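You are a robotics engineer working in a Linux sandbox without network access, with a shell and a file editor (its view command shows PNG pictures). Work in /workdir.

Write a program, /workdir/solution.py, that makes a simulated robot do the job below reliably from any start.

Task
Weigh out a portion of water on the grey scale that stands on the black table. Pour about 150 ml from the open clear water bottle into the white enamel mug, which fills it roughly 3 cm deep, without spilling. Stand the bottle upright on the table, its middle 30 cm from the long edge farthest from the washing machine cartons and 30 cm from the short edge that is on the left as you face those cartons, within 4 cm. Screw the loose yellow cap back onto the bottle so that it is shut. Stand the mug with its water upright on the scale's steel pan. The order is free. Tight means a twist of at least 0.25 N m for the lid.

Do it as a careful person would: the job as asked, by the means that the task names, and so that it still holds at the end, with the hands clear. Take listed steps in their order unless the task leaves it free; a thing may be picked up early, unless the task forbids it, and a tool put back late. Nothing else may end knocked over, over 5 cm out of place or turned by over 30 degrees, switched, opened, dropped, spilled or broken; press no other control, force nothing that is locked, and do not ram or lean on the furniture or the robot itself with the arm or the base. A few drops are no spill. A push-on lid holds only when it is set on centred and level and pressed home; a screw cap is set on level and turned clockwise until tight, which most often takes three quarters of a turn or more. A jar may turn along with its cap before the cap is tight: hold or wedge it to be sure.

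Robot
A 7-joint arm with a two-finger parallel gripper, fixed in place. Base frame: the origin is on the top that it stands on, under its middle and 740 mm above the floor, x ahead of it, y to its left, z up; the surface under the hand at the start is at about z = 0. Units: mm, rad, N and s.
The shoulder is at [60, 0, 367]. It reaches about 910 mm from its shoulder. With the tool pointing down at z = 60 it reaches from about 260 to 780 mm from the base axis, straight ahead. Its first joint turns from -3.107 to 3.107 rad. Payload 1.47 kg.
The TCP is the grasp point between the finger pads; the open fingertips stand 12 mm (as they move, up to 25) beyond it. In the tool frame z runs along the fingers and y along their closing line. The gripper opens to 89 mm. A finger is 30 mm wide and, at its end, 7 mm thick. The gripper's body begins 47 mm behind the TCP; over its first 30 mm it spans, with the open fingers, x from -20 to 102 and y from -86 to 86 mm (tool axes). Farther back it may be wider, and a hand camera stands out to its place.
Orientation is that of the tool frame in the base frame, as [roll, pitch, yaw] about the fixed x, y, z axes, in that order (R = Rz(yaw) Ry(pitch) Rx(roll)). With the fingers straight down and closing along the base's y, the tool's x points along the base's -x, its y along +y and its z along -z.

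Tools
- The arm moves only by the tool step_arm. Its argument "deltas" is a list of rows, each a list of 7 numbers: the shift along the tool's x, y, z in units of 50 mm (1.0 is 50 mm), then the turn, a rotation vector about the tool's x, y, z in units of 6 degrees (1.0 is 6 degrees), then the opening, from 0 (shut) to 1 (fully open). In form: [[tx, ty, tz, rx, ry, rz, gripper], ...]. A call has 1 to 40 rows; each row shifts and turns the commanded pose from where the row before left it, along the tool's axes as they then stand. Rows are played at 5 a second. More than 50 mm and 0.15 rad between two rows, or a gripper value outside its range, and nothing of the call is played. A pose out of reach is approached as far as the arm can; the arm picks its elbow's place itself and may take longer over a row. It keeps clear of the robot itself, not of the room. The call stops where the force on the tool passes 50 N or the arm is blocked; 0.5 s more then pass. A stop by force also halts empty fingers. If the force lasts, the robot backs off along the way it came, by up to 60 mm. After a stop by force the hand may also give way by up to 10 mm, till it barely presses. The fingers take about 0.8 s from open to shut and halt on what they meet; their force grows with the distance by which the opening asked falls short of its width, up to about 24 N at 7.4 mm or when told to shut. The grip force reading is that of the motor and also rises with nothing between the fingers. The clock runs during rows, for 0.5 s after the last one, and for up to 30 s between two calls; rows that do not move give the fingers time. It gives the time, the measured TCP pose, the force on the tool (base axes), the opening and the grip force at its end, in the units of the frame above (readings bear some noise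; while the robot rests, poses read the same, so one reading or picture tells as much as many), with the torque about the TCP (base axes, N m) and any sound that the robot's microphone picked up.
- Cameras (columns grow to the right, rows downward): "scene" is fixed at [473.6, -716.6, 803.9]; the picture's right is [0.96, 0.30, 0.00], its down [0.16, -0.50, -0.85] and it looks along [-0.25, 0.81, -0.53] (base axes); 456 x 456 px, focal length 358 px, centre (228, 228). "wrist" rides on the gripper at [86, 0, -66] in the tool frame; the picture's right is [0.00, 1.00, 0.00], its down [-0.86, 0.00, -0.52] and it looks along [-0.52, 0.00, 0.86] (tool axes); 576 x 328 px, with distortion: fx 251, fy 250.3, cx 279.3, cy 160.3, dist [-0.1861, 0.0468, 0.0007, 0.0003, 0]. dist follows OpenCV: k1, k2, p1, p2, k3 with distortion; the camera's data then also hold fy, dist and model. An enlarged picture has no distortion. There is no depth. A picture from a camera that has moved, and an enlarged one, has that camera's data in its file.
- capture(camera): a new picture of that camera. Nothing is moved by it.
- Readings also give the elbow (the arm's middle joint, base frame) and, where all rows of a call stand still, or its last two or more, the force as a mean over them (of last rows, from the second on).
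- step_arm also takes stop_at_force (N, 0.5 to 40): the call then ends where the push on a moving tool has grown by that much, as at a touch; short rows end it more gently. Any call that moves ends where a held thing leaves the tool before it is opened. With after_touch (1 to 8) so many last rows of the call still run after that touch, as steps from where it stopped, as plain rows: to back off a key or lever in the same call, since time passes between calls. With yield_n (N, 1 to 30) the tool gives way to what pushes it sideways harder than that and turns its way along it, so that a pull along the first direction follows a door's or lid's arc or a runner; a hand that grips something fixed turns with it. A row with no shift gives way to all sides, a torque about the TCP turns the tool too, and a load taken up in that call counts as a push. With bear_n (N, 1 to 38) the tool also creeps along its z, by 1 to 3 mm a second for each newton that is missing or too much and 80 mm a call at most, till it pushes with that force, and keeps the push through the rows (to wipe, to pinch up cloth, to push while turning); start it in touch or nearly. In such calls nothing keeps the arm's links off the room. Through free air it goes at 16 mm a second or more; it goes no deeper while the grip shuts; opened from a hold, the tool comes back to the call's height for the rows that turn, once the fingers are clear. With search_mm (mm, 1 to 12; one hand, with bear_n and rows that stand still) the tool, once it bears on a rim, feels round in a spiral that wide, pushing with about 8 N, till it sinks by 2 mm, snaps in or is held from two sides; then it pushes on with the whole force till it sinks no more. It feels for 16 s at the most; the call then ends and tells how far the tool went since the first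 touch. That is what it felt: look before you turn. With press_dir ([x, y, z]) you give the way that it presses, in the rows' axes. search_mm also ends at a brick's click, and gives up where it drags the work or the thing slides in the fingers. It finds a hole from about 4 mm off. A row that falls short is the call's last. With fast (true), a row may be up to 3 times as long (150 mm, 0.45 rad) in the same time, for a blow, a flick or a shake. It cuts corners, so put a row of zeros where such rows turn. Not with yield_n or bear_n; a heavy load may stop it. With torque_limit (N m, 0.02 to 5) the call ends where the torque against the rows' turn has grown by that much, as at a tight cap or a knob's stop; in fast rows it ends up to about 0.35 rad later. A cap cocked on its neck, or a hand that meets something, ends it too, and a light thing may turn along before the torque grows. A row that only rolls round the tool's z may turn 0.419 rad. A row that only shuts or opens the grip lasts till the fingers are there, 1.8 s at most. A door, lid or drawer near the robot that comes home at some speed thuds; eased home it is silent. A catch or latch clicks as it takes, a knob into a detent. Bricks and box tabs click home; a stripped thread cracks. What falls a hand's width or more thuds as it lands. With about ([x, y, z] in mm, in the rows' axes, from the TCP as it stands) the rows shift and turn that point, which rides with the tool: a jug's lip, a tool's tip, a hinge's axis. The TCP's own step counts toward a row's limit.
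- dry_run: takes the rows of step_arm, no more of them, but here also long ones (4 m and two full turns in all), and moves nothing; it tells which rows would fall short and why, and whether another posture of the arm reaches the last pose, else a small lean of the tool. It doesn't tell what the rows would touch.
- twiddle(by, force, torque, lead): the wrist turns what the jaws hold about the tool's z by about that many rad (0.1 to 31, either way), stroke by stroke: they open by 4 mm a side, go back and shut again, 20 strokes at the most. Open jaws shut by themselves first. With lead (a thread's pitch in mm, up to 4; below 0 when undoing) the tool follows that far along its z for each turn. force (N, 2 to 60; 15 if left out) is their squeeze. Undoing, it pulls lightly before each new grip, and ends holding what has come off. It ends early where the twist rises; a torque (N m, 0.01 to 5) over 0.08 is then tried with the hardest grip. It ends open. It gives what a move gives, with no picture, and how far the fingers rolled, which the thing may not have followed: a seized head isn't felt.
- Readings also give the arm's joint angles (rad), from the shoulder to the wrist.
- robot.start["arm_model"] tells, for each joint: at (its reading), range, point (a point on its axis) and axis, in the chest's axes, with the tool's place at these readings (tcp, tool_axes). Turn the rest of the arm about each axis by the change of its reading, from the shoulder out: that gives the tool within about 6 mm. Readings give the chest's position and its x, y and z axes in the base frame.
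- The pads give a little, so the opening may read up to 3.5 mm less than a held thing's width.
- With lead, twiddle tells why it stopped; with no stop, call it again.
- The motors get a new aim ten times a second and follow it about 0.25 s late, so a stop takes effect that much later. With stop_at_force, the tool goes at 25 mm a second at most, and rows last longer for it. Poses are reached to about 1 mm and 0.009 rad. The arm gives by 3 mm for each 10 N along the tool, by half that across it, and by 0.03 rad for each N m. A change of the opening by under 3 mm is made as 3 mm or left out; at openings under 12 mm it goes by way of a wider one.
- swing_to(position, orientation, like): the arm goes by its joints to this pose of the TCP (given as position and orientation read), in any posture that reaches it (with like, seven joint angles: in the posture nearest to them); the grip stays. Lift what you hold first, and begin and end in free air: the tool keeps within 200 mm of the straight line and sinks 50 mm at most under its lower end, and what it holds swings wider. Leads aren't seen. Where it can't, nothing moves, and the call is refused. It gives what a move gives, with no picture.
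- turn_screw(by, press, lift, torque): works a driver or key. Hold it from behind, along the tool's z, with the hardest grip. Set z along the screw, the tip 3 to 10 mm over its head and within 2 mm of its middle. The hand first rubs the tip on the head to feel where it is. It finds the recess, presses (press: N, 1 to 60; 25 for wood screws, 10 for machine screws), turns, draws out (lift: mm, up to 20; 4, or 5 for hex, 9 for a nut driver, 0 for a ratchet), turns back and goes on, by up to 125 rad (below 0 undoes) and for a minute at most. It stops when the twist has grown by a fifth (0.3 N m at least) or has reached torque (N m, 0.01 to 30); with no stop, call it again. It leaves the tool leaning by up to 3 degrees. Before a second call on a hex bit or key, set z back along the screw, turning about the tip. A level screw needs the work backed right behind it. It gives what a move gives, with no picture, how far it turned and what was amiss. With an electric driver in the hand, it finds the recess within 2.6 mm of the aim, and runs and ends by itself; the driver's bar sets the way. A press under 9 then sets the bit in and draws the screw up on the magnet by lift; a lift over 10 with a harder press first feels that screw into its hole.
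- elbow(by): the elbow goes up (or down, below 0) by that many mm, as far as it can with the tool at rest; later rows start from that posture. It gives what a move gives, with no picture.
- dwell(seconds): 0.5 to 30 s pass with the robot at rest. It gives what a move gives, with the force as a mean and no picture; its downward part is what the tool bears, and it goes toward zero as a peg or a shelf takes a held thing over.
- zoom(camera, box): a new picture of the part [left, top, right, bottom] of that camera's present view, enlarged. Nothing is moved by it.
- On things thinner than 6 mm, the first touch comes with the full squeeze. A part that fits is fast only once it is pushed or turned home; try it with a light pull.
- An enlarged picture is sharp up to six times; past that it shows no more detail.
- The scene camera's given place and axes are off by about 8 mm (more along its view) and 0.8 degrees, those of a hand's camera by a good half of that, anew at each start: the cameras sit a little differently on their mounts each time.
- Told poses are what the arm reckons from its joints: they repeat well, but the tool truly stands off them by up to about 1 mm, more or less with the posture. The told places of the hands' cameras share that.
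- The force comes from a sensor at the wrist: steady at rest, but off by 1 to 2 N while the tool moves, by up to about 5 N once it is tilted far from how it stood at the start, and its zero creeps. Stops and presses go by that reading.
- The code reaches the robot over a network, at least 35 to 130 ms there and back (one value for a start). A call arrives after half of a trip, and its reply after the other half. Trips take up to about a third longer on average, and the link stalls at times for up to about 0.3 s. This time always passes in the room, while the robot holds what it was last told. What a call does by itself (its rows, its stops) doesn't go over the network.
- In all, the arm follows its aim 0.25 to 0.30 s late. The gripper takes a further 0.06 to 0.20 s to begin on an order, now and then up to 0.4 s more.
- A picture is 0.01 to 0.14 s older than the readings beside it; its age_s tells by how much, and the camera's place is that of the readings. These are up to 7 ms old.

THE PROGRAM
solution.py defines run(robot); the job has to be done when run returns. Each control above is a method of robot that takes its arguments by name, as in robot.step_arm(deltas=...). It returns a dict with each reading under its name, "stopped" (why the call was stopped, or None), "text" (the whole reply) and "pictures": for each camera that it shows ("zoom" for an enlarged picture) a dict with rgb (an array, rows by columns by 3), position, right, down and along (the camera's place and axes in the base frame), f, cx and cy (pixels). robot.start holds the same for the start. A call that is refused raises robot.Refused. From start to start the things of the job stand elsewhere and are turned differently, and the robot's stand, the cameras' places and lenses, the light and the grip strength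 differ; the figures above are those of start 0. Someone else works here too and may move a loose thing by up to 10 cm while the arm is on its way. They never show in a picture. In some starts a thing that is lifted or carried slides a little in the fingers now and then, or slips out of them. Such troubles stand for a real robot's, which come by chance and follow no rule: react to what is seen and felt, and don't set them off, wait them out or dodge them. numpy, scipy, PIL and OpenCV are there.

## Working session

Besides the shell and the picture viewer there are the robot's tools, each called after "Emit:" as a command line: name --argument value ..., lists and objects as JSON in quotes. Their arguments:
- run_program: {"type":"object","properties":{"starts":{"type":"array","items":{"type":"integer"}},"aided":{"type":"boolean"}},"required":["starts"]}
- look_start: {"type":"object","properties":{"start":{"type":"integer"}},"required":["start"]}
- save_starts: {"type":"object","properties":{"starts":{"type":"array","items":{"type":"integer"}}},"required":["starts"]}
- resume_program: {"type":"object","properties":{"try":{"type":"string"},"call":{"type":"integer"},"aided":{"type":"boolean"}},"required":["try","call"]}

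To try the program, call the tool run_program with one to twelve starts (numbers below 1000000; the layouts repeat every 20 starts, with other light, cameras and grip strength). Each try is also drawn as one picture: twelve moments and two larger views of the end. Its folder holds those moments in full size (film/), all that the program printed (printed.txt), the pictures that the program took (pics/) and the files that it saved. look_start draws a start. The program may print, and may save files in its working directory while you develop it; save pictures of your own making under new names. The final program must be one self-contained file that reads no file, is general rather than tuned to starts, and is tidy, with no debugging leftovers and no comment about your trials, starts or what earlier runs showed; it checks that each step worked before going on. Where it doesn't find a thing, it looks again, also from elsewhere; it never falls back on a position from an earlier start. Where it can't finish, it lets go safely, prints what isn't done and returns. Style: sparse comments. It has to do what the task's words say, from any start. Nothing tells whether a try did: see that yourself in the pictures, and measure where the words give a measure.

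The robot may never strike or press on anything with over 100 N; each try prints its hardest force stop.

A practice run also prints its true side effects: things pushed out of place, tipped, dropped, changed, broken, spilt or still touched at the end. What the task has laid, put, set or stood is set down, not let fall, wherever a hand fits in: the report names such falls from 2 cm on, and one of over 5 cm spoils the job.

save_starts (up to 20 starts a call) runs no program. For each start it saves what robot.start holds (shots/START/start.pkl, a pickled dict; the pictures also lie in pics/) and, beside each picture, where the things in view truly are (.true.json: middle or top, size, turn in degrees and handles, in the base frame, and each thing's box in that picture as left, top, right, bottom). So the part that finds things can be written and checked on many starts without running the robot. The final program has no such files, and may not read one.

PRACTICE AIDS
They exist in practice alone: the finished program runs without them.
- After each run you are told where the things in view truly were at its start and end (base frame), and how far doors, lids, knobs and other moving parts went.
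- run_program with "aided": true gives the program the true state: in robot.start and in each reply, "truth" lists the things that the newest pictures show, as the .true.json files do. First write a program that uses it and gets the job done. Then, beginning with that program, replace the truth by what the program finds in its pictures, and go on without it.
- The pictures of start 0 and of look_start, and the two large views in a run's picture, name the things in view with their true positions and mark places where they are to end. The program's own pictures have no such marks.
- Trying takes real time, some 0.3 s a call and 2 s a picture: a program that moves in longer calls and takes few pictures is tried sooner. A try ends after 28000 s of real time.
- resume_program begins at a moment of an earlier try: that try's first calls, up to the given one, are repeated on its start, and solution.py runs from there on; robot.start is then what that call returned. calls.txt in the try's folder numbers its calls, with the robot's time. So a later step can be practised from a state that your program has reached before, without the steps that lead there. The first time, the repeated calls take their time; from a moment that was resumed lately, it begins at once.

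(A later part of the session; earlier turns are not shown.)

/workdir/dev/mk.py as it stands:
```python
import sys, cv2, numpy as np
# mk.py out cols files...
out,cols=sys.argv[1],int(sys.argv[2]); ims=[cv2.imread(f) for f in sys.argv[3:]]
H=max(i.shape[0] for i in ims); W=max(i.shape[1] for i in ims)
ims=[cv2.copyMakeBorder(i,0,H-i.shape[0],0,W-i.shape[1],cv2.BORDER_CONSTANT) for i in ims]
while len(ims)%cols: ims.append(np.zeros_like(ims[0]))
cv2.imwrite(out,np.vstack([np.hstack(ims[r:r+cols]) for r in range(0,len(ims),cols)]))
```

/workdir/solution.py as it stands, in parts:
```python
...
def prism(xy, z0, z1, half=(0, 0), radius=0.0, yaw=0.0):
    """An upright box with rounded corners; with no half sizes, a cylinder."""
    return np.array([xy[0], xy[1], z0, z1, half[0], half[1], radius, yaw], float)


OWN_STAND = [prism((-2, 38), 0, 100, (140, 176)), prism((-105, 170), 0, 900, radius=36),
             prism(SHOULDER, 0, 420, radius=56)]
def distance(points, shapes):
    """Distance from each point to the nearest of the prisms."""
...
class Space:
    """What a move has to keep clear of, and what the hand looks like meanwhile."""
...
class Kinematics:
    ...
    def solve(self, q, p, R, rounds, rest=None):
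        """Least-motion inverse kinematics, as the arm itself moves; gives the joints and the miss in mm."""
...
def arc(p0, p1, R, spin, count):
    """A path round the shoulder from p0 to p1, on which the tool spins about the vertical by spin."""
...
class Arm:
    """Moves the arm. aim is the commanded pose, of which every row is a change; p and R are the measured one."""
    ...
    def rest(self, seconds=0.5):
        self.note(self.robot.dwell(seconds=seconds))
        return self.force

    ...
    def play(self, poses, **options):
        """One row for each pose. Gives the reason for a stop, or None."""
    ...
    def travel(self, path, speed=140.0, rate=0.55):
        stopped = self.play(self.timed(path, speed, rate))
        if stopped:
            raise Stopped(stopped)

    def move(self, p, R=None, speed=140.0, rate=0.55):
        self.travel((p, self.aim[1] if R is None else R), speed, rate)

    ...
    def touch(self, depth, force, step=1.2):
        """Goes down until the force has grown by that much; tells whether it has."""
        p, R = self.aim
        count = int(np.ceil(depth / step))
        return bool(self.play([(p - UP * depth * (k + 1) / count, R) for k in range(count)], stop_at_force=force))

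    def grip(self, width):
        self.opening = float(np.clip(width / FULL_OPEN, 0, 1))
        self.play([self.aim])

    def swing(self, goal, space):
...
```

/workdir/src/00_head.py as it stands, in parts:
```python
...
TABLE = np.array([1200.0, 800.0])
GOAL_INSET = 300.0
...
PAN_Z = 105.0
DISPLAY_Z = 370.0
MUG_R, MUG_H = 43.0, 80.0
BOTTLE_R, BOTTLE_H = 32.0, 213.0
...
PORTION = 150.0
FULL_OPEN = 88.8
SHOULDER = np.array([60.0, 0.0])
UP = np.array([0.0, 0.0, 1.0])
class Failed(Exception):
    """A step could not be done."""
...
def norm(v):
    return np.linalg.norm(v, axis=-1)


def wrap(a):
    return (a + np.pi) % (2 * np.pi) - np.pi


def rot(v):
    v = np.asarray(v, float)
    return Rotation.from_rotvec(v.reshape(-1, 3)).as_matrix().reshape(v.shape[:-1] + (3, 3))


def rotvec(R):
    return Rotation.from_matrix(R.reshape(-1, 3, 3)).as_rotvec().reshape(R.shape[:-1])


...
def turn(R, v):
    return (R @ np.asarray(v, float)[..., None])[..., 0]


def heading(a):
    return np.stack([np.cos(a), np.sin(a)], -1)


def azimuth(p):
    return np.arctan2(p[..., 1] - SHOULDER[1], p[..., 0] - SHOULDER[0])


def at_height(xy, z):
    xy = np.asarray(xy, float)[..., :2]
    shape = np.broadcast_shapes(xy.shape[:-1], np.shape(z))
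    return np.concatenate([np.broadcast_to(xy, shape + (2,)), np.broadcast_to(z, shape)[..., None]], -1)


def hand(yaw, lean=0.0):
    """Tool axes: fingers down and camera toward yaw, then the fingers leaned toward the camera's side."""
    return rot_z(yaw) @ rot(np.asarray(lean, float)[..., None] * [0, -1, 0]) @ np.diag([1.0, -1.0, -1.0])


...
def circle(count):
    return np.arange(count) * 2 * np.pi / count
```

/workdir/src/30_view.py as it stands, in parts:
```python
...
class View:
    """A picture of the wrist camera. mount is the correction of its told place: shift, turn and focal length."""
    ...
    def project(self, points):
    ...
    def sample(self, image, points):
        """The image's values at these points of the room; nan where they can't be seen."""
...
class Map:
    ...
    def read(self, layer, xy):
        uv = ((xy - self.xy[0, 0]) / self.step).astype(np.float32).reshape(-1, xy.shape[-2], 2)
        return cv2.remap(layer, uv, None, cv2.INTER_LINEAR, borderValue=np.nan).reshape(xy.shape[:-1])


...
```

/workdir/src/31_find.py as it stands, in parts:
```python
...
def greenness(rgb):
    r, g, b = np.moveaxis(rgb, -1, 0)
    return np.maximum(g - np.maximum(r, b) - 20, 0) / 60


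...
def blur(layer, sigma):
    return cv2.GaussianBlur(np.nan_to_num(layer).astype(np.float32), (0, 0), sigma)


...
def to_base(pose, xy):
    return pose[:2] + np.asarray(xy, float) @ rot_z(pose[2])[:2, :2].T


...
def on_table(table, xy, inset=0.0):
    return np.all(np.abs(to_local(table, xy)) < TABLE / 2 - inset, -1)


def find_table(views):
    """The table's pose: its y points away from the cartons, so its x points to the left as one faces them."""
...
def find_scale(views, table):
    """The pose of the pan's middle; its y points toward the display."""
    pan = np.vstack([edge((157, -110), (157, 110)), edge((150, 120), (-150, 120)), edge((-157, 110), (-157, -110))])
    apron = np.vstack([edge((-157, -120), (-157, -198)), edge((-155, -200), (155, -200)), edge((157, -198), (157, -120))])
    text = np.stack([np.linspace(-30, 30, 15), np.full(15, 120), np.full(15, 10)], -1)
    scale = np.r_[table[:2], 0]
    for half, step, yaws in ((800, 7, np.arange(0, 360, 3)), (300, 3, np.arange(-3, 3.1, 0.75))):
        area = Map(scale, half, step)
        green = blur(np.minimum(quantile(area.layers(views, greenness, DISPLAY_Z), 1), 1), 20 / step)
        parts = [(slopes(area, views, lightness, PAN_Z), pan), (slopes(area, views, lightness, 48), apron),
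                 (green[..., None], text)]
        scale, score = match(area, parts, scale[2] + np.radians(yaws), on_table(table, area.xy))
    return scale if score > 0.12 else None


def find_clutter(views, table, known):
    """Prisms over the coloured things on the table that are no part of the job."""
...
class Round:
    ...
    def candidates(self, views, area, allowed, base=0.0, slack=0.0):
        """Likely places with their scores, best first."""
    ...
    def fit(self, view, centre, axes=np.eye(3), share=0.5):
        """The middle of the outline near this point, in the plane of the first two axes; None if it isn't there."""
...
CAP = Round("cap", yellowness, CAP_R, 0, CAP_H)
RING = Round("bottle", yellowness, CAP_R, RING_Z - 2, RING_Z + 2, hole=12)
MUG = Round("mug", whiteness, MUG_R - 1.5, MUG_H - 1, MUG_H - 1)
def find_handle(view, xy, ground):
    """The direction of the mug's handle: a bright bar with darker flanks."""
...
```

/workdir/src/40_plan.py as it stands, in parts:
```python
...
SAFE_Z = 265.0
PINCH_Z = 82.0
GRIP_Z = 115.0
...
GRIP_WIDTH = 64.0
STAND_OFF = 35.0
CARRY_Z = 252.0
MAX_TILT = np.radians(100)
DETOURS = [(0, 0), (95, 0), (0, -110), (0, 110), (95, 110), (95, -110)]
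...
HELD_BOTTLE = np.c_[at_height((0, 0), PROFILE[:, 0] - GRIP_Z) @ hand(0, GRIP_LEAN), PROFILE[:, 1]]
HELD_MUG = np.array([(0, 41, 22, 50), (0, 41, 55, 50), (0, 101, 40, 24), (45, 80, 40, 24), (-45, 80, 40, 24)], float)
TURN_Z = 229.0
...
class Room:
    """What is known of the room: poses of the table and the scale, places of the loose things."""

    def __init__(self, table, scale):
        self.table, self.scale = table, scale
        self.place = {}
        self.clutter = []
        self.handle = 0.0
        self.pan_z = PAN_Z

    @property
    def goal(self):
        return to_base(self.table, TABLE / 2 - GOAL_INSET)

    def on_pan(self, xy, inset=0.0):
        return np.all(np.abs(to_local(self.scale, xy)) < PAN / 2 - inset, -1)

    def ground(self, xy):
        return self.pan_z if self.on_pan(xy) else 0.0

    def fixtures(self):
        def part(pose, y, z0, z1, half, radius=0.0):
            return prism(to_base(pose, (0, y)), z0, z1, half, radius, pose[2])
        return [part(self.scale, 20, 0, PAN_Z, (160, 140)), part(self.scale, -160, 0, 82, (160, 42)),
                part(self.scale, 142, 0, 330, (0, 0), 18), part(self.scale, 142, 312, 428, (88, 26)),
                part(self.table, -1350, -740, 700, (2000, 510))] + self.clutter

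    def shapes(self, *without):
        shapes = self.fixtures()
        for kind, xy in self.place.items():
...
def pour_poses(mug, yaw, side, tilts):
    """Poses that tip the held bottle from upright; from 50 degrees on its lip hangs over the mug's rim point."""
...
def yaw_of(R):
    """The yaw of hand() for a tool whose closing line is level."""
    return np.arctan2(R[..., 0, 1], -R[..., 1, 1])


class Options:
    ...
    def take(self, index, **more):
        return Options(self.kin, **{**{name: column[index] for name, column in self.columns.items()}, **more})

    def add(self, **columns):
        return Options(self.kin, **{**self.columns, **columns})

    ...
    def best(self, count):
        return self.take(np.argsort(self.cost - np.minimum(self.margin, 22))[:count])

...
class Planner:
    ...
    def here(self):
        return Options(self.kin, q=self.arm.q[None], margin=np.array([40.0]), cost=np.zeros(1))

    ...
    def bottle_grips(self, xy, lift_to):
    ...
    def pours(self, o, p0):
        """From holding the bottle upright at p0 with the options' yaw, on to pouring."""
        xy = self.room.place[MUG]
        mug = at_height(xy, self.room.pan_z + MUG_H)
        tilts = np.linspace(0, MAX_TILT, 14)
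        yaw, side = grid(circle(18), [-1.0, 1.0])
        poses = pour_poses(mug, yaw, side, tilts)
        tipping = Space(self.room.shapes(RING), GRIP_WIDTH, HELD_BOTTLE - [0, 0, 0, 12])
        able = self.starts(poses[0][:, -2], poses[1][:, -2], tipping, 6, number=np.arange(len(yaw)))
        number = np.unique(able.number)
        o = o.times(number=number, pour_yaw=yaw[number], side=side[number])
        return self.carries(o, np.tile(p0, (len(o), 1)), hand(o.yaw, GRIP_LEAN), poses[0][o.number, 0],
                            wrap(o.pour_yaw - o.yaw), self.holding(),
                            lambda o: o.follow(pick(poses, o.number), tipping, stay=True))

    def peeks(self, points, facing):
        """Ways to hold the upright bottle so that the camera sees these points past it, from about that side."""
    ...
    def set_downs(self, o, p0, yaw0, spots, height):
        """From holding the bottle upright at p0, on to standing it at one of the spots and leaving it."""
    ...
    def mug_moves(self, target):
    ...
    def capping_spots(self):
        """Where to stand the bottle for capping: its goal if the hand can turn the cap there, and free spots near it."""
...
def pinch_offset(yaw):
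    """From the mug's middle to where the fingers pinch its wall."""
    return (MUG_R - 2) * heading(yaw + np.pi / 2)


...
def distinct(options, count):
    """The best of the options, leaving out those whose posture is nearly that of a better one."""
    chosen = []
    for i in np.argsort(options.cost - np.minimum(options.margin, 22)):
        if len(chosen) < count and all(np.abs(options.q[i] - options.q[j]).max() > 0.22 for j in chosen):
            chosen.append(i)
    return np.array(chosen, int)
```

View /workdir/dev/v.png

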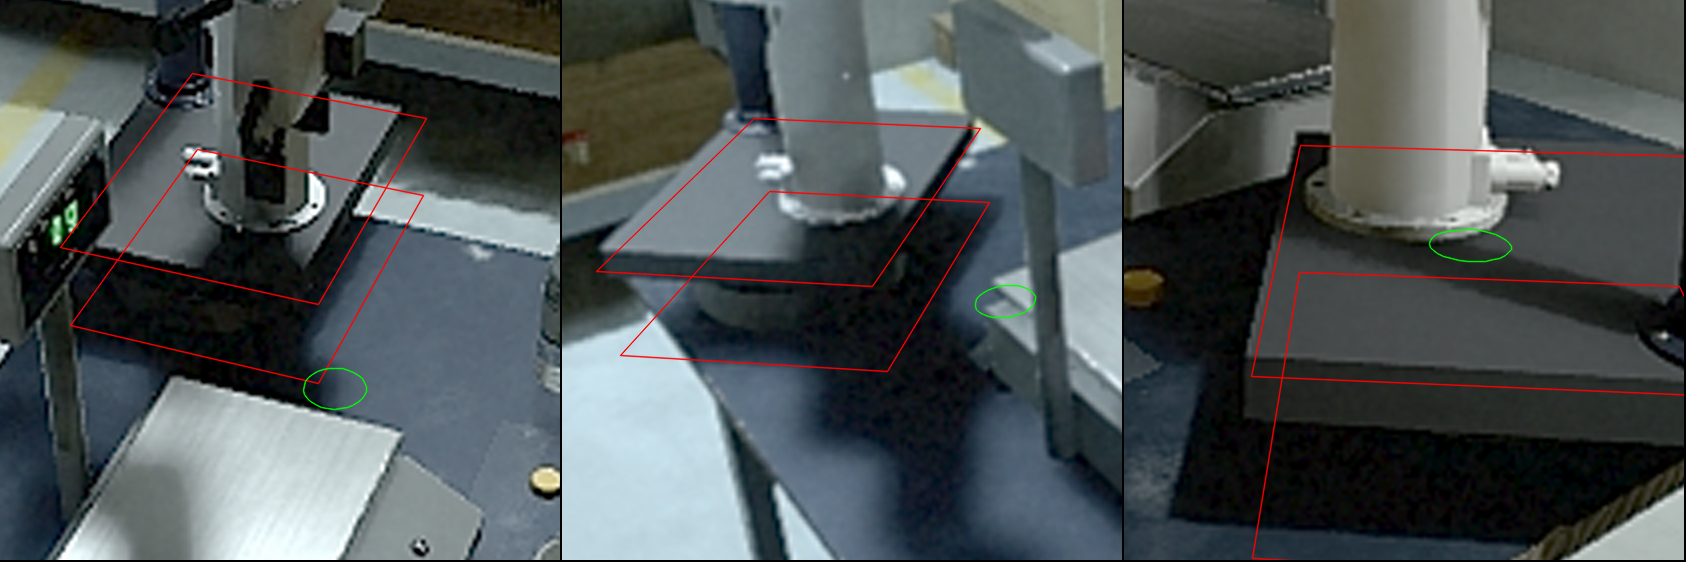

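```bash
cd /workdir && python - <<'EOF'
s=open('src/40_plan.py').read()
s=s.replace('''HELD_MUG = np.array([(0, 41, 22, 50), (0, 41, 55, 50), (0, 101, 40, 24), (45, 80, 40, 24), (-45, 80, 40, 24)], float)''',
'''HELD_MUG = np.array([(x, 41 + y, z, 28) for x in (-17, 17) for y in (-17, 17) for z in (22, 64)] +
                    [(0, 101, 40, 22), (35, 90, 40, 22), (-35, 90, 40, 22), (55, 66, 40, 22), (-55, 66, 40, 22)], float)''')
s=s.replace('''        tipping = Space(self.room.shapes(RING), GRIP_WIDTH, HELD_BOTTLE - [0, 0, 0, 12])
''','''        handle = prism(xy + 60 * heading(self.room.handle), 0, mug[2] - 10, radius=14)
        tipping = Space(self.room.shapes(RING, MUG) + [handle], GRIP_WIDTH, HELD_BOTTLE - [0, 0, 0, 6])
''')
s=s.replace('''    @property
    def goal(self):
        return to_base(self.table, TABLE / 2 - GOAL_INSET)
''','''    @property
    def mark(self):
        return to_base(self.table, TABLE / 2 - GOAL_INSET)

    @property
    def goal(self):
        """The mark, or a spot close by if something stands too near it."""
        spots = Map(self.mark, 24, 3).xy.reshape(-1, 2)
        spots = spots[norm(spots - self.mark) <= 24]
        room = distance(at_height(spots, 50), self.shapes(RING) + OWN_STAND) - BOTTLE_R
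        return spots[np.argmax(np.minimum(room, 20) - 0.2 * norm(spots - self.mark))]
''')
open('src/40_plan.py','w').write(s)
EOF
cat > src/35_eyes.py <<'EOF'


class Eyes:
    """Takes pictures with the wrist camera, and learns from them how the camera really sits on the hand."""

    def __init__(self, arm):
        self.arm = arm
        self.mount = np.zeros(7)
        self.sightings = []
        self.stays = []

    def view(self):
        return View(self.arm.robot.capture(camera="wrist")["pictures"]["wrist"], self.mount, self.arm.width)

    def enlarged(self, view, points):
        uv = view.project(points)
        if not np.isfinite(uv).all():
            return view
        size = np.array(view.rgb.shape[1::-1])
        half = size / 2 * np.clip(np.max(np.ptp(uv, axis=0) / size), 1 / 6, 1)
        middle = np.clip((uv.min(0) + uv.max(0)) / 2, half, size - half)
        box = np.round(np.r_[middle - half, middle + half]).astype(int).tolist()
        return View(self.arm.robot.zoom(camera="wrist", box=box)["pictures"]["zoom"], self.mount, self.arm.width)

    def locate(self, kind, guess, ground=0.0, reach=130.0, view=None):
        """The place of that thing within reach of the guess, or None."""
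        view = view or self.view()
        area = Map(guess, reach + kind.radius + 12, 1.5)
        for xy, score in kind.candidates([view], area, norm(area.xy - guess) < reach, ground)[:2]:
            near = self.enlarged(view, at_height(xy + (1.3 * kind.radius + 8) * heading(circle(8)), ground + kind.z))
            centre = kind.fit(near, at_height(xy, ground + kind.z))
            log('locate', kind.name, guess, xy, round(score, 2), centre, getattr(kind, 'last', None))  #dev
            if centre is not None:
                return self.sighted(kind, near, centre) if not ground else centre[:2]
        return None

    def sighted(self, kind, view, centre):
        """Adds a sighting to the thing's present stay, or begins a new stay if the thing has moved."""
        stay = max((k for k, (other, _) in enumerate(self.stays) if other is kind), default=None)
        if stay is None or norm(self.stays[stay][1] - centre[:2]) > (22 if len(self.sightings) < 12 else 5):
            stay = len(self.stays)
            self.stays.append((kind, centre[:2]))
        ray = (centre - view.position) @ view.axes
        self.sightings.append((view.told, view.told_axes, ray / ray[2] * [1 + self.mount[6], 1 + self.mount[6], 1], kind.z, stay))
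        self.calibrate()
        return self.stays[stay][1]

    def forget(self, kind):
        self.stays = [(None if other is kind else other, xy) for other, xy in self.stays]

    def calibrate(self):
        told, axes, rays, z, stay = (np.array(column) for column in zip(*self.sightings))
        error = 0.3 + (told[:, 2] - z) / 700

        def misses(x):
            eye = told + axes @ x[:3]
            way = turn(axes @ rot(x[3:6]), rays / [1 + x[6], 1 + x[6], 1])
            hit = eye + way * ((z - eye[:, 2]) / way[:, 2])[:, None]
            miss = (hit[:, :2] - x[7:].reshape(-1, 2)[stay]) / error[:, None]
            return np.r_[(miss / (1 + miss ** 2 / 4) ** 0.25).ravel(), x[:7] / [4, 4, 6, 0.008, 0.008, 0.008, 0.002]]
        x = least_squares(misses, np.r_[self.mount, np.ravel([xy for _, xy in self.stays])], x_scale="jac").x
        self.mount[:] = x[:7]
        self.stays = [(kind, xy) for (kind, _), xy in zip(self.stays, x[7:].reshape(-1, 2))]
        log('  mount', x[:3], np.degrees(x[3:6]), round(x[6], 4), 'miss', misses(x)[-9:-7] * error[-1], x[7:].reshape(-1, 2)[stay[-1]])  #dev

    def display(self, scale):
        """The number that the scale shows, or None."""
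        def face(x, z):
            x, z = np.broadcast_arrays(x, z)
            return at_height(to_base(scale, np.stack([x, np.full(x.shape, DISPLAY_Y)], -1)), DISPLAY_Z + z)
        view = self.view()
        x, z = np.meshgrid(np.arange(-100, 100, 1.0), np.arange(55, -55, -1.0))
        lit = np.nan_to_num(view.sample(greenness(view.rgb), face(x, z))) > 0.6
        if lit.sum() < 50:
            return None
        x, z = np.median(x[lit]), np.median(z[lit])
        view = self.enlarged(view, face(x + np.array([-65, 65, 65, -65]), z + np.array([-28, -28, 28, 28])))
        text = view.sample(view.rgb, face(*np.meshgrid(x + np.arange(-62, 62, 0.4), z + np.arange(26, -26, -0.4))))
        keep('text', text)  #dev
        return read_number(np.nan_to_num(text))


def read_number(rgb):
    return None
EOF
sed -i 's/^DISPLAY_Z = 370.0/DISPLAY_Y, DISPLAY_Z = 120.0, 370.0/' src/00_head.py
sed -i 's/np.full(15, 120)/np.full(15, DISPLAY_Y)/' src/31_find.py
cat > src/50_job.py <<'EOF'


# ---------------------------------------------------------------- the job

class Job:
    def __init__(self, robot):
        self.arm = Arm(robot)
        self.eyes = Eyes(self.arm)
        self.room = self.plan = None
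        self.tare = None
        self.poured = 0.0
        self.onset = None

    # Getting about.

    def go(self, options, what):
        """Swings to the best option that can be reached, and gives it."""
        if not len(options):
            raise Failed(f"the arm finds no posture to {what}")
        reason = None
        for k in distinct(options, 4):
            choice = options.take(k)
            try:
                self.arm.swing(choice.first, Space(self.room.shapes(), self.arm.width))
                return choice
            except Stopped as stop:
                log('swing stopped', stop)  #dev
                reason = stop
        raise Failed(f"the arm could not get there to {what}: {reason}")

    def carry(self, choice, speed=110.0):
        p, R = self.arm.aim
        spin = choice.spin + wrap(yaw_of(choice.R0) - yaw_of(R))
        path = arc(p[None], choice.p1[None], R[None], np.array([spin]), 26, *DETOURS[choice.detour])
        self.arm.travel(path, speed, 0.5)

    def rise(self):
        if self.arm.aim[0][2] < SAFE_Z:
            self.arm.move(at_height(self.arm.aim[0], SAFE_Z))

    # Looking.

    def sweep(self, offset):
        """Pictures of the whole table from high above it."""
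        arm, views = self.arm, []
        space = Space([prism(xy, 0, 430, (400, 400)) for xy in ((650, 0), (250, 600), (250, -600))])
        if arm.p[2] < 550:
            arm.move(at_height(arm.p, 560))
        for k, angle in enumerate(np.radians(np.arange(-96, 97, 16) + offset)[::-1 if azimuth(arm.p) > 0 else 1]):
            radius, lean = (350, 19) if k % 2 else (430, 41)
            p, R = at_height(SHOULDER + radius * heading(angle), 610), hand(angle, np.radians(lean))
            arm.swing(arm.kin.solve(np.array([[angle, -0.2, 0, 1.6, 0, 0.8, 0]]), p[None], R[None], 20)[0][0], space)
            views.append(self.eyes.view())
        return views

    def guesses(self, kind, views):
        area = Map(self.room.table, 720, 2.5)
        free = distance(at_height(area.xy, 20), self.room.fixtures()[:2] + OWN_STAND) > 0.6 * kind.radius
        found = kind.candidates(views, area, on_table(self.room.table, area.xy, 10) & free, slack=5)
        area = Map(self.room.scale, 190, 2.5)
        found += kind.candidates(views, area, self.room.on_pan(area.xy, 15), PAN_Z, slack=5)
        log('guesses', kind.name, found)  #dev
        return [xy for xy, _ in sorted(found, key=lambda pair: -pair[1])[:3]]

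    def survey(self):
        views = []
        for offset in (0, 8, -8):
            views += self.sweep(offset)
            table = find_table(views)
            scale = None if table is None else find_scale(views, table)
            if scale is None:
                continue
            self.room = Room(table, scale)
            self.plan = Planner(self.arm, self.room)
            guesses = {kind: self.guesses(kind, views) for kind in (CAP, RING, MUG)}
            self.room.place = {kind: places[0] for kind, places in guesses.items() if places}
            if all(self.confirm(kind, guesses[kind], views) for kind in guesses):
                self.room.table = find_table(views) if find_table(views) is not None else table
                self.room.scale = find_scale(views, table) if find_scale(views, table) is not None else scale
                self.room.clutter = find_clutter(views, self.room.table, self.room.place.values())
                log('room', self.room.table, self.room.scale, self.room.mark, self.room.goal, self.room.clutter)  #dev
                return
        raise Failed("the table, the scale, the mug, the bottle or the cap was not found")

    def confirm(self, kind, guesses, views):
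        for xy in guesses:
            if self.look(kind, xy, 1):
                for view in views:
                    centre = kind.fit(view, at_height(self.room.place[kind], kind.z), share=0.6)
                    if centre is not None and kind is CAP:
                        self.eyes.sighted(kind, view, centre)
                if kind is CAP:
                    self.look_around(kind, 5)
                return True
        return False

    def see(self, kind, guess=None, reach=130.0):
        """Looks for the thing from where the hand is; gives how far it is from where it was thought to be."""
        guess = self.room.place[kind] if guess is None else guess
        view = self.eyes.view()
        grounds = [self.room.ground(guess)]
        if distance(at_height(guess, 20), self.room.fixtures()[:1]) < reach and reach > 60:
            grounds.append(PAN_Z - grounds[0])
        for ground in grounds:
            xy = self.eyes.locate(kind, guess, ground, reach, view)
            if xy is not None and self.room.ground(xy) == ground:
                self.room.place[kind] = xy
                if kind is MUG and not ground:
                    handle = find_handle(view, xy, ground)
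                    self.room.handle = self.room.handle if handle is None else handle
                    log('handle', None if handle is None else np.degrees(handle))  #dev
                return norm(xy - guess)
        return None

    def look(self, kind, guess=None, tries=3):
        """Goes where the thing can be seen well, and measures its place."""
        guess = self.room.place[kind] if guess is None else guess
        options = self.plan.views(kind, guess, [20, 0, 40, -20], [0, 80])
        for _ in range(tries):
            if not len(options):
                break
            choice = self.go(options, f"look at the {kind.name}")
            if self.see(kind, guess) is not None:
                return True
            options = options.take((np.abs(wrap(options.yaw - choice.yaw)) > 1) & (options.gap > 0))
        return False

    def look_around(self, kind, count):
        """Sees the thing from several sides, which shows how the camera sits on the hand."""
        options = self.plan.views(kind, self.room.place[kind], [-20, 10, 40], [0])
        seen = [self.arm.R]
        for _ in range(count):
            if not len(options):
                break
            R = hand(options.yaw, options.lean)
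            novelty = np.min([norm(rotvec(R @ other.T)) + 1.5 * np.abs(R[:, 2, 0] - other[2, 0]) for other in seen], 0)
            cost = norm(options.q - self.arm.q) - 10 * np.minimum(novelty, 1.8)
            self.go(options.add(cost=cost), f"look at the {kind.name}")
            seen.append(self.arm.R)
            self.see(kind)

    def find(self, kind):
        """Looks where the thing was, and then everywhere."""
        self.rise()
        if kind in self.room.place and self.look(kind):
            return
        for offset in (0, 8):
            if any(self.look(kind, xy, 2) for xy in self.guesses(kind, self.sweep(offset))):
                return
        raise Failed(f"the {kind.name} was not found")

    def approach(self, kind, planned, target, heights, width):
        """Brings the open hand down toward a thing, looking at each height that it is still there."""
        for _ in range(5):
            self.arm.grip(width)
            start = self.room.place[kind]
            choice = self.go(planned(), f"take the {kind.name}")
            R = self.arm.aim[1]
            for z in [None] + heights:
                if z is not None:
                    self.arm.move(at_height(target(choice), self.room.ground(start) + z), R, 100)
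                moved = self.see(kind)
                if moved is None or norm(self.room.place[kind] - start) > 9:
                    break
            else:
                return choice
            self.rise()
            if moved is None:
                self.find(kind)
        raise Failed(f"the {kind.name} did not keep still")

    # The mug.

    def mug_to_scale(self):
        arm, room = self.arm, self.room
        target = to_base(room.scale, (0, -20))

        def wall(choice):
            return room.place[MUG] + pinch_offset(choice.yaw)
        choice = self.approach(MUG, lambda: self.plan.mug_moves(target), wall, [135], 44)
        ground = room.ground(room.place[MUG])
        arm.move(at_height(wall(choice), ground + PINCH_Z + 32))
        if arm.touch(32, 6, 4):
            raise Failed("the fingers met the mug's rim")
        empty = arm.rest(1)
        arm.grip(0)
        self.eyes.forget(MUG)
        arm.move(arm.aim[0] + 14 * UP, speed=40)
        weight = (empty - arm.rest(1))[2]
        log('mug held', arm.width, weight, arm.torque)  #dev
        if arm.width < 2 or weight < 0.7:
            raise Failed("the mug is not in the hand")
        arm.move(at_height(arm.aim[0], choice.p1[2]), speed=80)
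        self.carry(choice)
        room.place[MUG], room.handle = target, room.handle + choice.spin
        arm.move(arm.aim[0] - 12 * UP, speed=50)
        touched = arm.touch(50, 2.5)
        log('mug down', touched, arm.p, arm.force, arm.width)  #dev
        arm.grip(44)
        arm.move(arm.aim[0] + 45 * UP, speed=50)
        arm.move(at_height(arm.aim[0], SAFE_Z + 20))
        if self.see(MUG) is None:
            self.find(MUG)
        if not room.on_pan(room.place[MUG], MUG_R + 4):
            raise Failed("the mug is not on the pan")

    # The bottle.

    def bottle_ways(self):
        """Grips of the bottle that lead on to pouring, and from there to standing it where it can be capped."""
        xy = self.room.place[RING]
        o = self.plan.pours(self.plan.bottle_grips(xy, CARRY_Z), at_height(xy, CARRY_Z))
        if len(o):
            o = o.take(distinct(o, 60))
            onward = self.ways_down(o.add(way=np.arange(len(o))), o.p1, o.pour_yaw)
            extra = np.full(len(o), 60.0)
            np.minimum.at(extra, onward.way, onward.cost - o.cost[onward.way] + o.margin[onward.way].clip(0, 22) - onward.margin.clip(0, 22))
            o = o.add(cost=o.cost + extra)
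        return o

    def ways_down(self, options, p, yaw):
        goal, others = self.plan.capping_spots()
        found = self.plan.set_downs(options, p, yaw, goal, CARRY_Z)
        if not np.any(found.margin > 10):
            found = self.plan.set_downs(options.best(12) if False else options, p, yaw, others[:10], CARRY_Z)
        return found

    def take_bottle(self):
        arm, room = self.arm, self.room

        def behind(choice):
            return room.place[RING] - STAND_OFF * heading(choice.yaw)
        choice = self.approach(RING, self.bottle_ways, behind, [], FULL_OPEN)
        arm.move(at_height(behind(choice), GRIP_Z), speed=110)
        arm.move(at_height(room.place[RING], GRIP_Z), speed=50)
        empty = arm.rest(1.5)
        arm.grip(0)
        log('bottle gripped', arm.width, arm.force - empty, arm.torque)  #dev
        self.eyes.forget(RING)
        if abs(arm.width - 61) > 6:
            raise Failed("the bottle is not between the fingers")
        arm.move(arm.aim[0] + 10 * UP, speed=30)
        self.water = (empty - arm.rest(1.5))[2] / 0.00981 - BOTTLE_MASS
        log('bottle held', arm.width, self.water, arm.torque)  #dev
        arm.move(at_height(arm.aim[0], CARRY_Z), speed=90)
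        return choice

    def peek(self, points, facing, read):
        """Holds the bottle so that the camera sees these points, reads, and comes back."""
        options = self.plan.peeks(points, facing)
        for _ in range(3):
            if not len(options):
                break
            choice = options.best(1).take(0)
            home = self.arm.aim
            path = arc(home[0][None], choice.p1[None], home[1][None], choice.spin[None], 14)
            self.arm.travel(path, 110, 0.5)
            result = read()
            self.arm.travel((np.vstack([path[0][0, -2::-1], home[0]]), np.vstack([path[1][0, -2::-1], [home[1]]])), 110, 0.5)
            if result is not None:
                return result
            break  #dev
            options = options.take(norm(options.p1 - choice.p1) > 70)
        return None

    def reading(self):
        scale = self.room.scale
        text = at_height(to_base(scale, [(-50, DISPLAY_Y), (0, DISPLAY_Y), (50, DISPLAY_Y)]), DISPLAY_Z)
        return self.peek(text, at_height(heading(scale[2] - np.pi / 2), 0), lambda: self.eyes.display(scale))

    def tip(self, choice, grams):
        """Tips the bottle until it has become about that much lighter; gives by how much."""
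        arm = self.arm
        mug = at_height(self.room.place[MUG], PAN_Z + MUG_H)

        def poses(*degrees):
            return pour_poses(mug, choice.pour_yaw[None], choice.side[None], np.radians(degrees))
        arm.travel(poses(0))
        upright, R_upright = arm.rest(1.5), arm.R
        tilt = self.onset - 4 if self.onset else np.interp(self.water, *ONSET) - 7
        arm.travel(poses(*np.linspace(0, tilt - 12, 14)), rate=0.4)
        arm.travel(poses(*np.linspace(tilt - 12, tilt, 5)), rate=0.15)
        arm.rest(0.7)
        zero, R_zero, first = arm.rest(1.2), arm.R, tilt
        # The sensor's offset turns with the hand.
        offset = np.linalg.lstsq(R_zero - R_upright, zero - upright, rcond=0.2)[0]
        log('tip', grams, 'from', tilt, upright, zero, offset)  #dev

        def gone():
            return (arm.force - zero - (arm.R - R_zero) @ offset)[2] / 0.00981
        history = [0.0, 0.0]
        while tilt < np.degrees(MAX_TILT):
            flow = (history[-1] - history[-3]) / 2 if len(history) > 2 else 0
            if history[-1] + max(flow, 0) * 0.9 >= grams:
                break
            if flow < np.clip((grams - history[-1]) / 4, 3, 10):
                tilt += 0.8 if grams - history[-1] > 45 else 0.4
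            (p,), (R,) = (part[0] for part in poses(tilt))
            if arm.play([(p, R)] * 4):
                raise Failed("the bottle was stopped while pouring")
            history.append(gone())
            log('  pour', round(arm.clock, 1), round(tilt, 1), round(history[-1]), arm.force, arm.torque, arm.width)  #dev
        arm.travel(poses(*np.linspace(tilt, first, 5)), rate=0.35)
        arm.rest(0.7)
        arm.rest(1.2)
        felt = gone()
        arm.travel(poses(*np.linspace(first, 0, 16)), rate=0.4)
        log('tipped', tilt, felt, (arm.rest(1.5) - upright)[2] / 0.00981)  #dev
        self.onset = tilt - 2
        return felt

    def pour(self):
        arm, room = self.arm, self.room
        choice = self.take_bottle()
        self.carry(choice)
        self.tare = self.reading()
        for _ in range(6):
            if self.poured > PORTION - 7:
                break
            rim = at_height(room.place[MUG] + MUG_R * heading(circle(6)), PAN_Z + MUG_H)
            moved = self.peek(rim, UP, lambda: self.see(MUG))
            log('mug moved', moved)  #dev
            missing = PORTION - self.poured
            self.poured += self.tip(choice, missing if missing < 45 else 0.75 * missing)
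            shown = self.reading()
            if shown is not None and self.tare is not None:
                self.poured = shown - self.tare
        self.stand_bottle()

    def stand_bottle(self):
        arm, room = self.arm, self.room
        options = self.ways_down(self.plan.here(), arm.aim[0][None], yaw_of(arm.aim[1])[None])
        if not len(options):
            raise Failed("no place to stand the bottle")
        choice = options.best(1).take(0)
        self.carry(choice)
        arm.move(at_height(arm.aim[0], GRIP_Z + 22), speed=90)
        touched = arm.touch(45, 3)
        log('bottle down', touched, arm.p, arm.force, arm.torque)  #dev
        arm.grip(FULL_OPEN)
        room.place[RING] = choice.spot
        arm.move(arm.aim[0] - at_height(STAND_OFF * heading(choice.down_yaw), 0), speed=50)
        self.rise()
        if self.see(RING) is None:
            self.find(RING)


BOTTLE_MASS = 25.0
ONSET = [100, 150, 250, 400, 450, 475, 500], [97, 94, 88, 78, 68, 60, 55]


def run(robot):
    job = Job(robot)
    job.survey()
    job.mug_to_scale()
    job.pour()
EOF
cat > dev/harness.py <<'EOF'


import pickle as _pk
_LOG = []
_ROBOT = [None]
np.set_printoptions(precision=2, suppress=True, linewidth=200)
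def log(*a):
    with open('log.txt', 'a') as f:
        print(*a, file=f)
def keep(name, im):
    _LOG.append(name)
    cv2.imwrite(f'keep_{name}_{len(_LOG):02d}.png', np.nan_to_num(im).clip(0, 255).astype(np.uint8)[..., ::-1])
_run = run
def run(robot):
    import traceback
    try:
        _run(robot)
    except Exception:
        log(traceback.format_exc()); print(traceback.format_exc()[-300:])
EOF
cat > build.sh <<'EOF'
#!/bin/bash
# build.sh dev [extra files] | final
cd /workdir
if [ "$1" = final ]; then cat src/*.py | grep -v '#dev$' > solution.py
else shift; cat src/*.py "$@" dev/harness.py > solution.py; fi
python -m py_compile solution.py && rm -rf __pycache__ && wc -l solution.py
EOF
chmod +x build.sh; ./build.sh dev; echo 'def log(*a): print(*a)
def keep(*a): pass' >> dev/lib.py
```

```text
1507 solution.py
```

Emit:
run_program --starts '[0]'

```text
start 0: the program ran to its end; ended at 126 s after 87 calls; force stops 0; side effects: none; picture: runs/023_start0/film.png
truly, at the start (base frame, mm): water bottle middle [573.0, 250.0, 107.0], turned -31.0 degrees; enamel mug middle [370.0, 77.0, 40.0], turned 83.0 degrees; shop scale pan top [250.0, 407.0, 105.0], turned 0.0 degrees; lid middle [490.0, 120.0, 7.0], turned 180.0 degrees
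truly, at the end (base frame, mm): water bottle middle [573.0, 250.0, 107.0], turned -31.0 degrees; enamel mug middle [370.0, 77.0, 40.0], turned 83.0 degrees; shop scale pan top [250.0, 407.0, 105.0], turned 0.0 degrees; fifth clear tape length middle [-203.0, 42.0, 36.0], turned to -0.0 degrees (shut 0.0, open 140.0); sixth clear tape length middle [-183.0, 48.0, 36.0], turned to 0.0 degrees (shut 0.0, open 140.0); fourth clear tape length middle [-225.0, 44.0, 36.0], turned to 0.0 degrees (shut 0.0, open 140.0); seventh clear tape length middle [-166.0, 62.0, 36.0], turned to 0.0 degrees (shut 0.0, open 140.0); third clear tape length middle [-244.0, 53.0, 36.0], turned to 0.0 degrees (shut 0.0, open 140.0); eighth clear tape length middle [-156.0, 81.0, 36.0], turned to 0.0 degrees (shut 0.0, open 140.0); clear tape roll middle [-210.0, 99.0, 36.0], turned 180.0 degrees; orange tape gun middle [-238.0, 277.0, 42.0], turned 180.0 degrees; orange gun tape guide middle [-280.0, 276.0, 46.0], turned to -0.2 degrees (shut 0.0, open 38.0); orange gun roller middle [-298.0, 303.0, 42.0], turned to -0.0 degrees (shut 0.0, open 360.0)
truly, parts that move: shop scale tare button slides from 0 (shut) to 2 (open) mm: -0 at the start, -0 to -0 on the way, -0 at the end; orange gun tape guide turns from 0 (shut) to 38 (open) degrees: -0.2 at the start, -0.2 to -0.2 on the way, -0.2 at the end; orange gun roller turns from 0 (shut) to 360 (open) degrees: -0 at the start, -0 to -0 on the way, -0 at the end; fifth clear tape length turns from 0 (shut) to 140 (open) degrees: -0 at the start, -0 to -0 on the way, -0 at the end; sixth clear tape length turns from 0 (shut) to 140 (open) degrees: 0 at the start, 0 to 0 on the way, 0 at the end; fourth clear tape length turns from 0 (shut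) to 140 (open) degrees: 0 at the start, 0 to 0 on the way, 0 at the end; seventh clear tape length turns from 0 (shut) to 140 (open) degrees: 0 at the start, 0 to 0 on the way, 0 at the end; third clear tape length turns from 0 (shut) to 140 (open) degrees: 0 at the start, 0 to 0 on the way, 0 at the end
f.plan.mug_moves(target), wall, [135], 44)
  File "solution.py", line 1289, in approach
    choice = self.go(planned(), f"take the {kind.name}")
  File "solution.py", line 1151, in go
    raise Failed(f"the arm finds no posture to {what}")
<run_path>.Failed: the arm finds no posture to take the mug
```

```bash
cd /workdir && wc -l src/*.py; sed 's/np.float32//g; s/array//g' runs/023_start0/log.txt | cut -c1-260 | head -50
```

```text
   89 src/00_head.py
  219 src/10_kin.py
  112 src/20_arm.py
   95 src/30_view.py
  196 src/31_find.py
   84 src/35_eyes.py
  337 src/40_plan.py
  356 src/50_job.py
 1488 total
guesses cap [(([490.5, 116.5]), (0.76478595)), (([-224.5,   54. ]), (0.3632277)), (([-212.,  254.]), (0.31194785)), (([-239.5,  366.5]), (0.29249212)), (([389. , 507.5]), (0.09616679)), (([121.5, 510. ]), (0.061232336))]
guesses bottle [(([570.5, 246.5]), (0.68532175)), (([-214.5,  351.5]), (0.20360444)), (([330.5,  19. ]), (0.134706)), (([308. , -33.5]), (0.12293117)), (([291.5, 477.5]), (0.07299222)), (([121.5, 475. ]), (0.071436785)), (([374. , 312.5]), (0.06391515)), (([11
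guesses mug [(([-187. ,  106.5]), (0.29644808)), (([370.5,  64. ]), (0.28498182)), (([-207. ,  281.5]), (0.16273433)), (([-184.5,  344. ]), (0.14164038)), (([154. , 357.5]), (0.07937443)), (([159. , 462.5]), (0.067573376))]
locate cap [490.5 116.5] [489.  119.5] 0.52 [488.8  120.57   6.5 ] (np.float64(14.976461922813911), np.float64(0.8444444444444444))
  mount [0. 0. 0.] [0. 0. 0.] 0.0 miss [0. 0.] [488.8  120.57]
locate cap [488.8  120.57] [490.3  119.07] 0.51 [490.4  119.77   6.5 ] (np.float64(14.942053828406351), np.float64(0.9222222222222223))
  mount [ 1.05 -0.51 -0.31] [0.04 0.08 0.02] -0.0 miss [ 0.03 -0.02] [488.8  118.77]
locate cap [488.8  118.77] [491.8  120.27] 0.5 [490.24 118.63   6.5 ] (np.float64(15.03141166273069), np.float64(0.9444444444444444))
  mount [ 0.56 -0.46  0.1 ] [0.03 0.04 0.02] 0.0 miss [ 0.22 -0.06] [489.42 119.21]
locate cap [489.42 119.21] [487.92 117.71] 0.53 [489.67 118.63   6.5 ] (np.float64(15.266804153136531), np.float64(0.9555555555555556))
  mount [ 0.52 -0.66  0.13] [0.03 0.04 0.03] 0.0 miss [ 0.11 -0.27] [489.56 119.07]
locate cap [489.56 119.07] [489.56 119.07] 0.48 [489.65 119.48   6.5 ] (np.float64(14.903478473022618), np.float64(0.9111111111111111))
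  mount [ 0.49 -0.69  0.16] [0.03 0.03 0.02] 0.0 miss [0.05 0.2 ] [489.56 119.18]
locate cap [489.56 119.18] [489.56 119.18] 0.49 [489.02 117.88   6.5 ] (np.float64(15.008192339540068), np.float64(0.9444444444444444))
  mount [ 0.57  0.63 -0.64] [0.21 0.02 0.01] -0.0001 miss [-0.31 -0.78] [489.53 119.06]
locate bottle [570.5 246.5] [572. 248.] 0.59 [571.9  247.76 200.  ] (np.float64(15.433334942919856), np.float64(0.8666666666666667))
  mount [ 0.57  0.63 -0.64] [0.21 0.02 0.01] -0.0001 miss [-0.  0.] [571.9  247.76]
locate mug [-187.   106.5] [-209.5   96. ] 0.24 [-209.01   94.98   79.  ] (np.float64(40.781040970607606), np.float64(1.0))
  mount [ 0.57  0.63 -0.64] [0.21 0.02 0.01] -0.0001 miss [-0.  0.] [-209.01   94.98]
handle 69.0
room [255.   294.    -0.01] [258.   413.    -0.03] [556.03 390.85] [556.03 390.85] [([-245. ,  286.5,    0. ,  125. ,  100. ,   97.5,   12. ,    0. ])]
Traceback (most recent call last):
  File "solution.py", line 1505, in run
    _run(robot)
    ~~~~^^^^^^^
  File "solution.py", line 1487, in run
    job.mug_to_scale()
    ~~~~~~~~~~~~~~~~^^
  File "solution.py", line 1312, in mug_to_scale
    choice = self.approach(MUG, lambda: self.plan.mug_moves(target), wall, [135], 44)
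  File "solution.py", line 1289, in approach
    choice = self.go(planned(), f"take the {kind.name}")
  File "solution.py", line 1151, in go
    raise Failed(f"the arm finds no posture to {what}")
<run_path>.Failed: the arm finds no posture to take the mug
```

```bash
cd /workdir && ls runs/023_start0/pics/*.png | wc -l && python dev/mk.py dev/v.png 3 $(ls runs/023_start0/pics/*_zoom.png | sed -n '1p;4p;6p;7p;8p') $(ls runs/023_start0/pics/*_wrist.png | tail -1) $(ls runs/023_start0/pics/*_wrist.png | sed -n '7p;9p;13p')
```

```text
31
```

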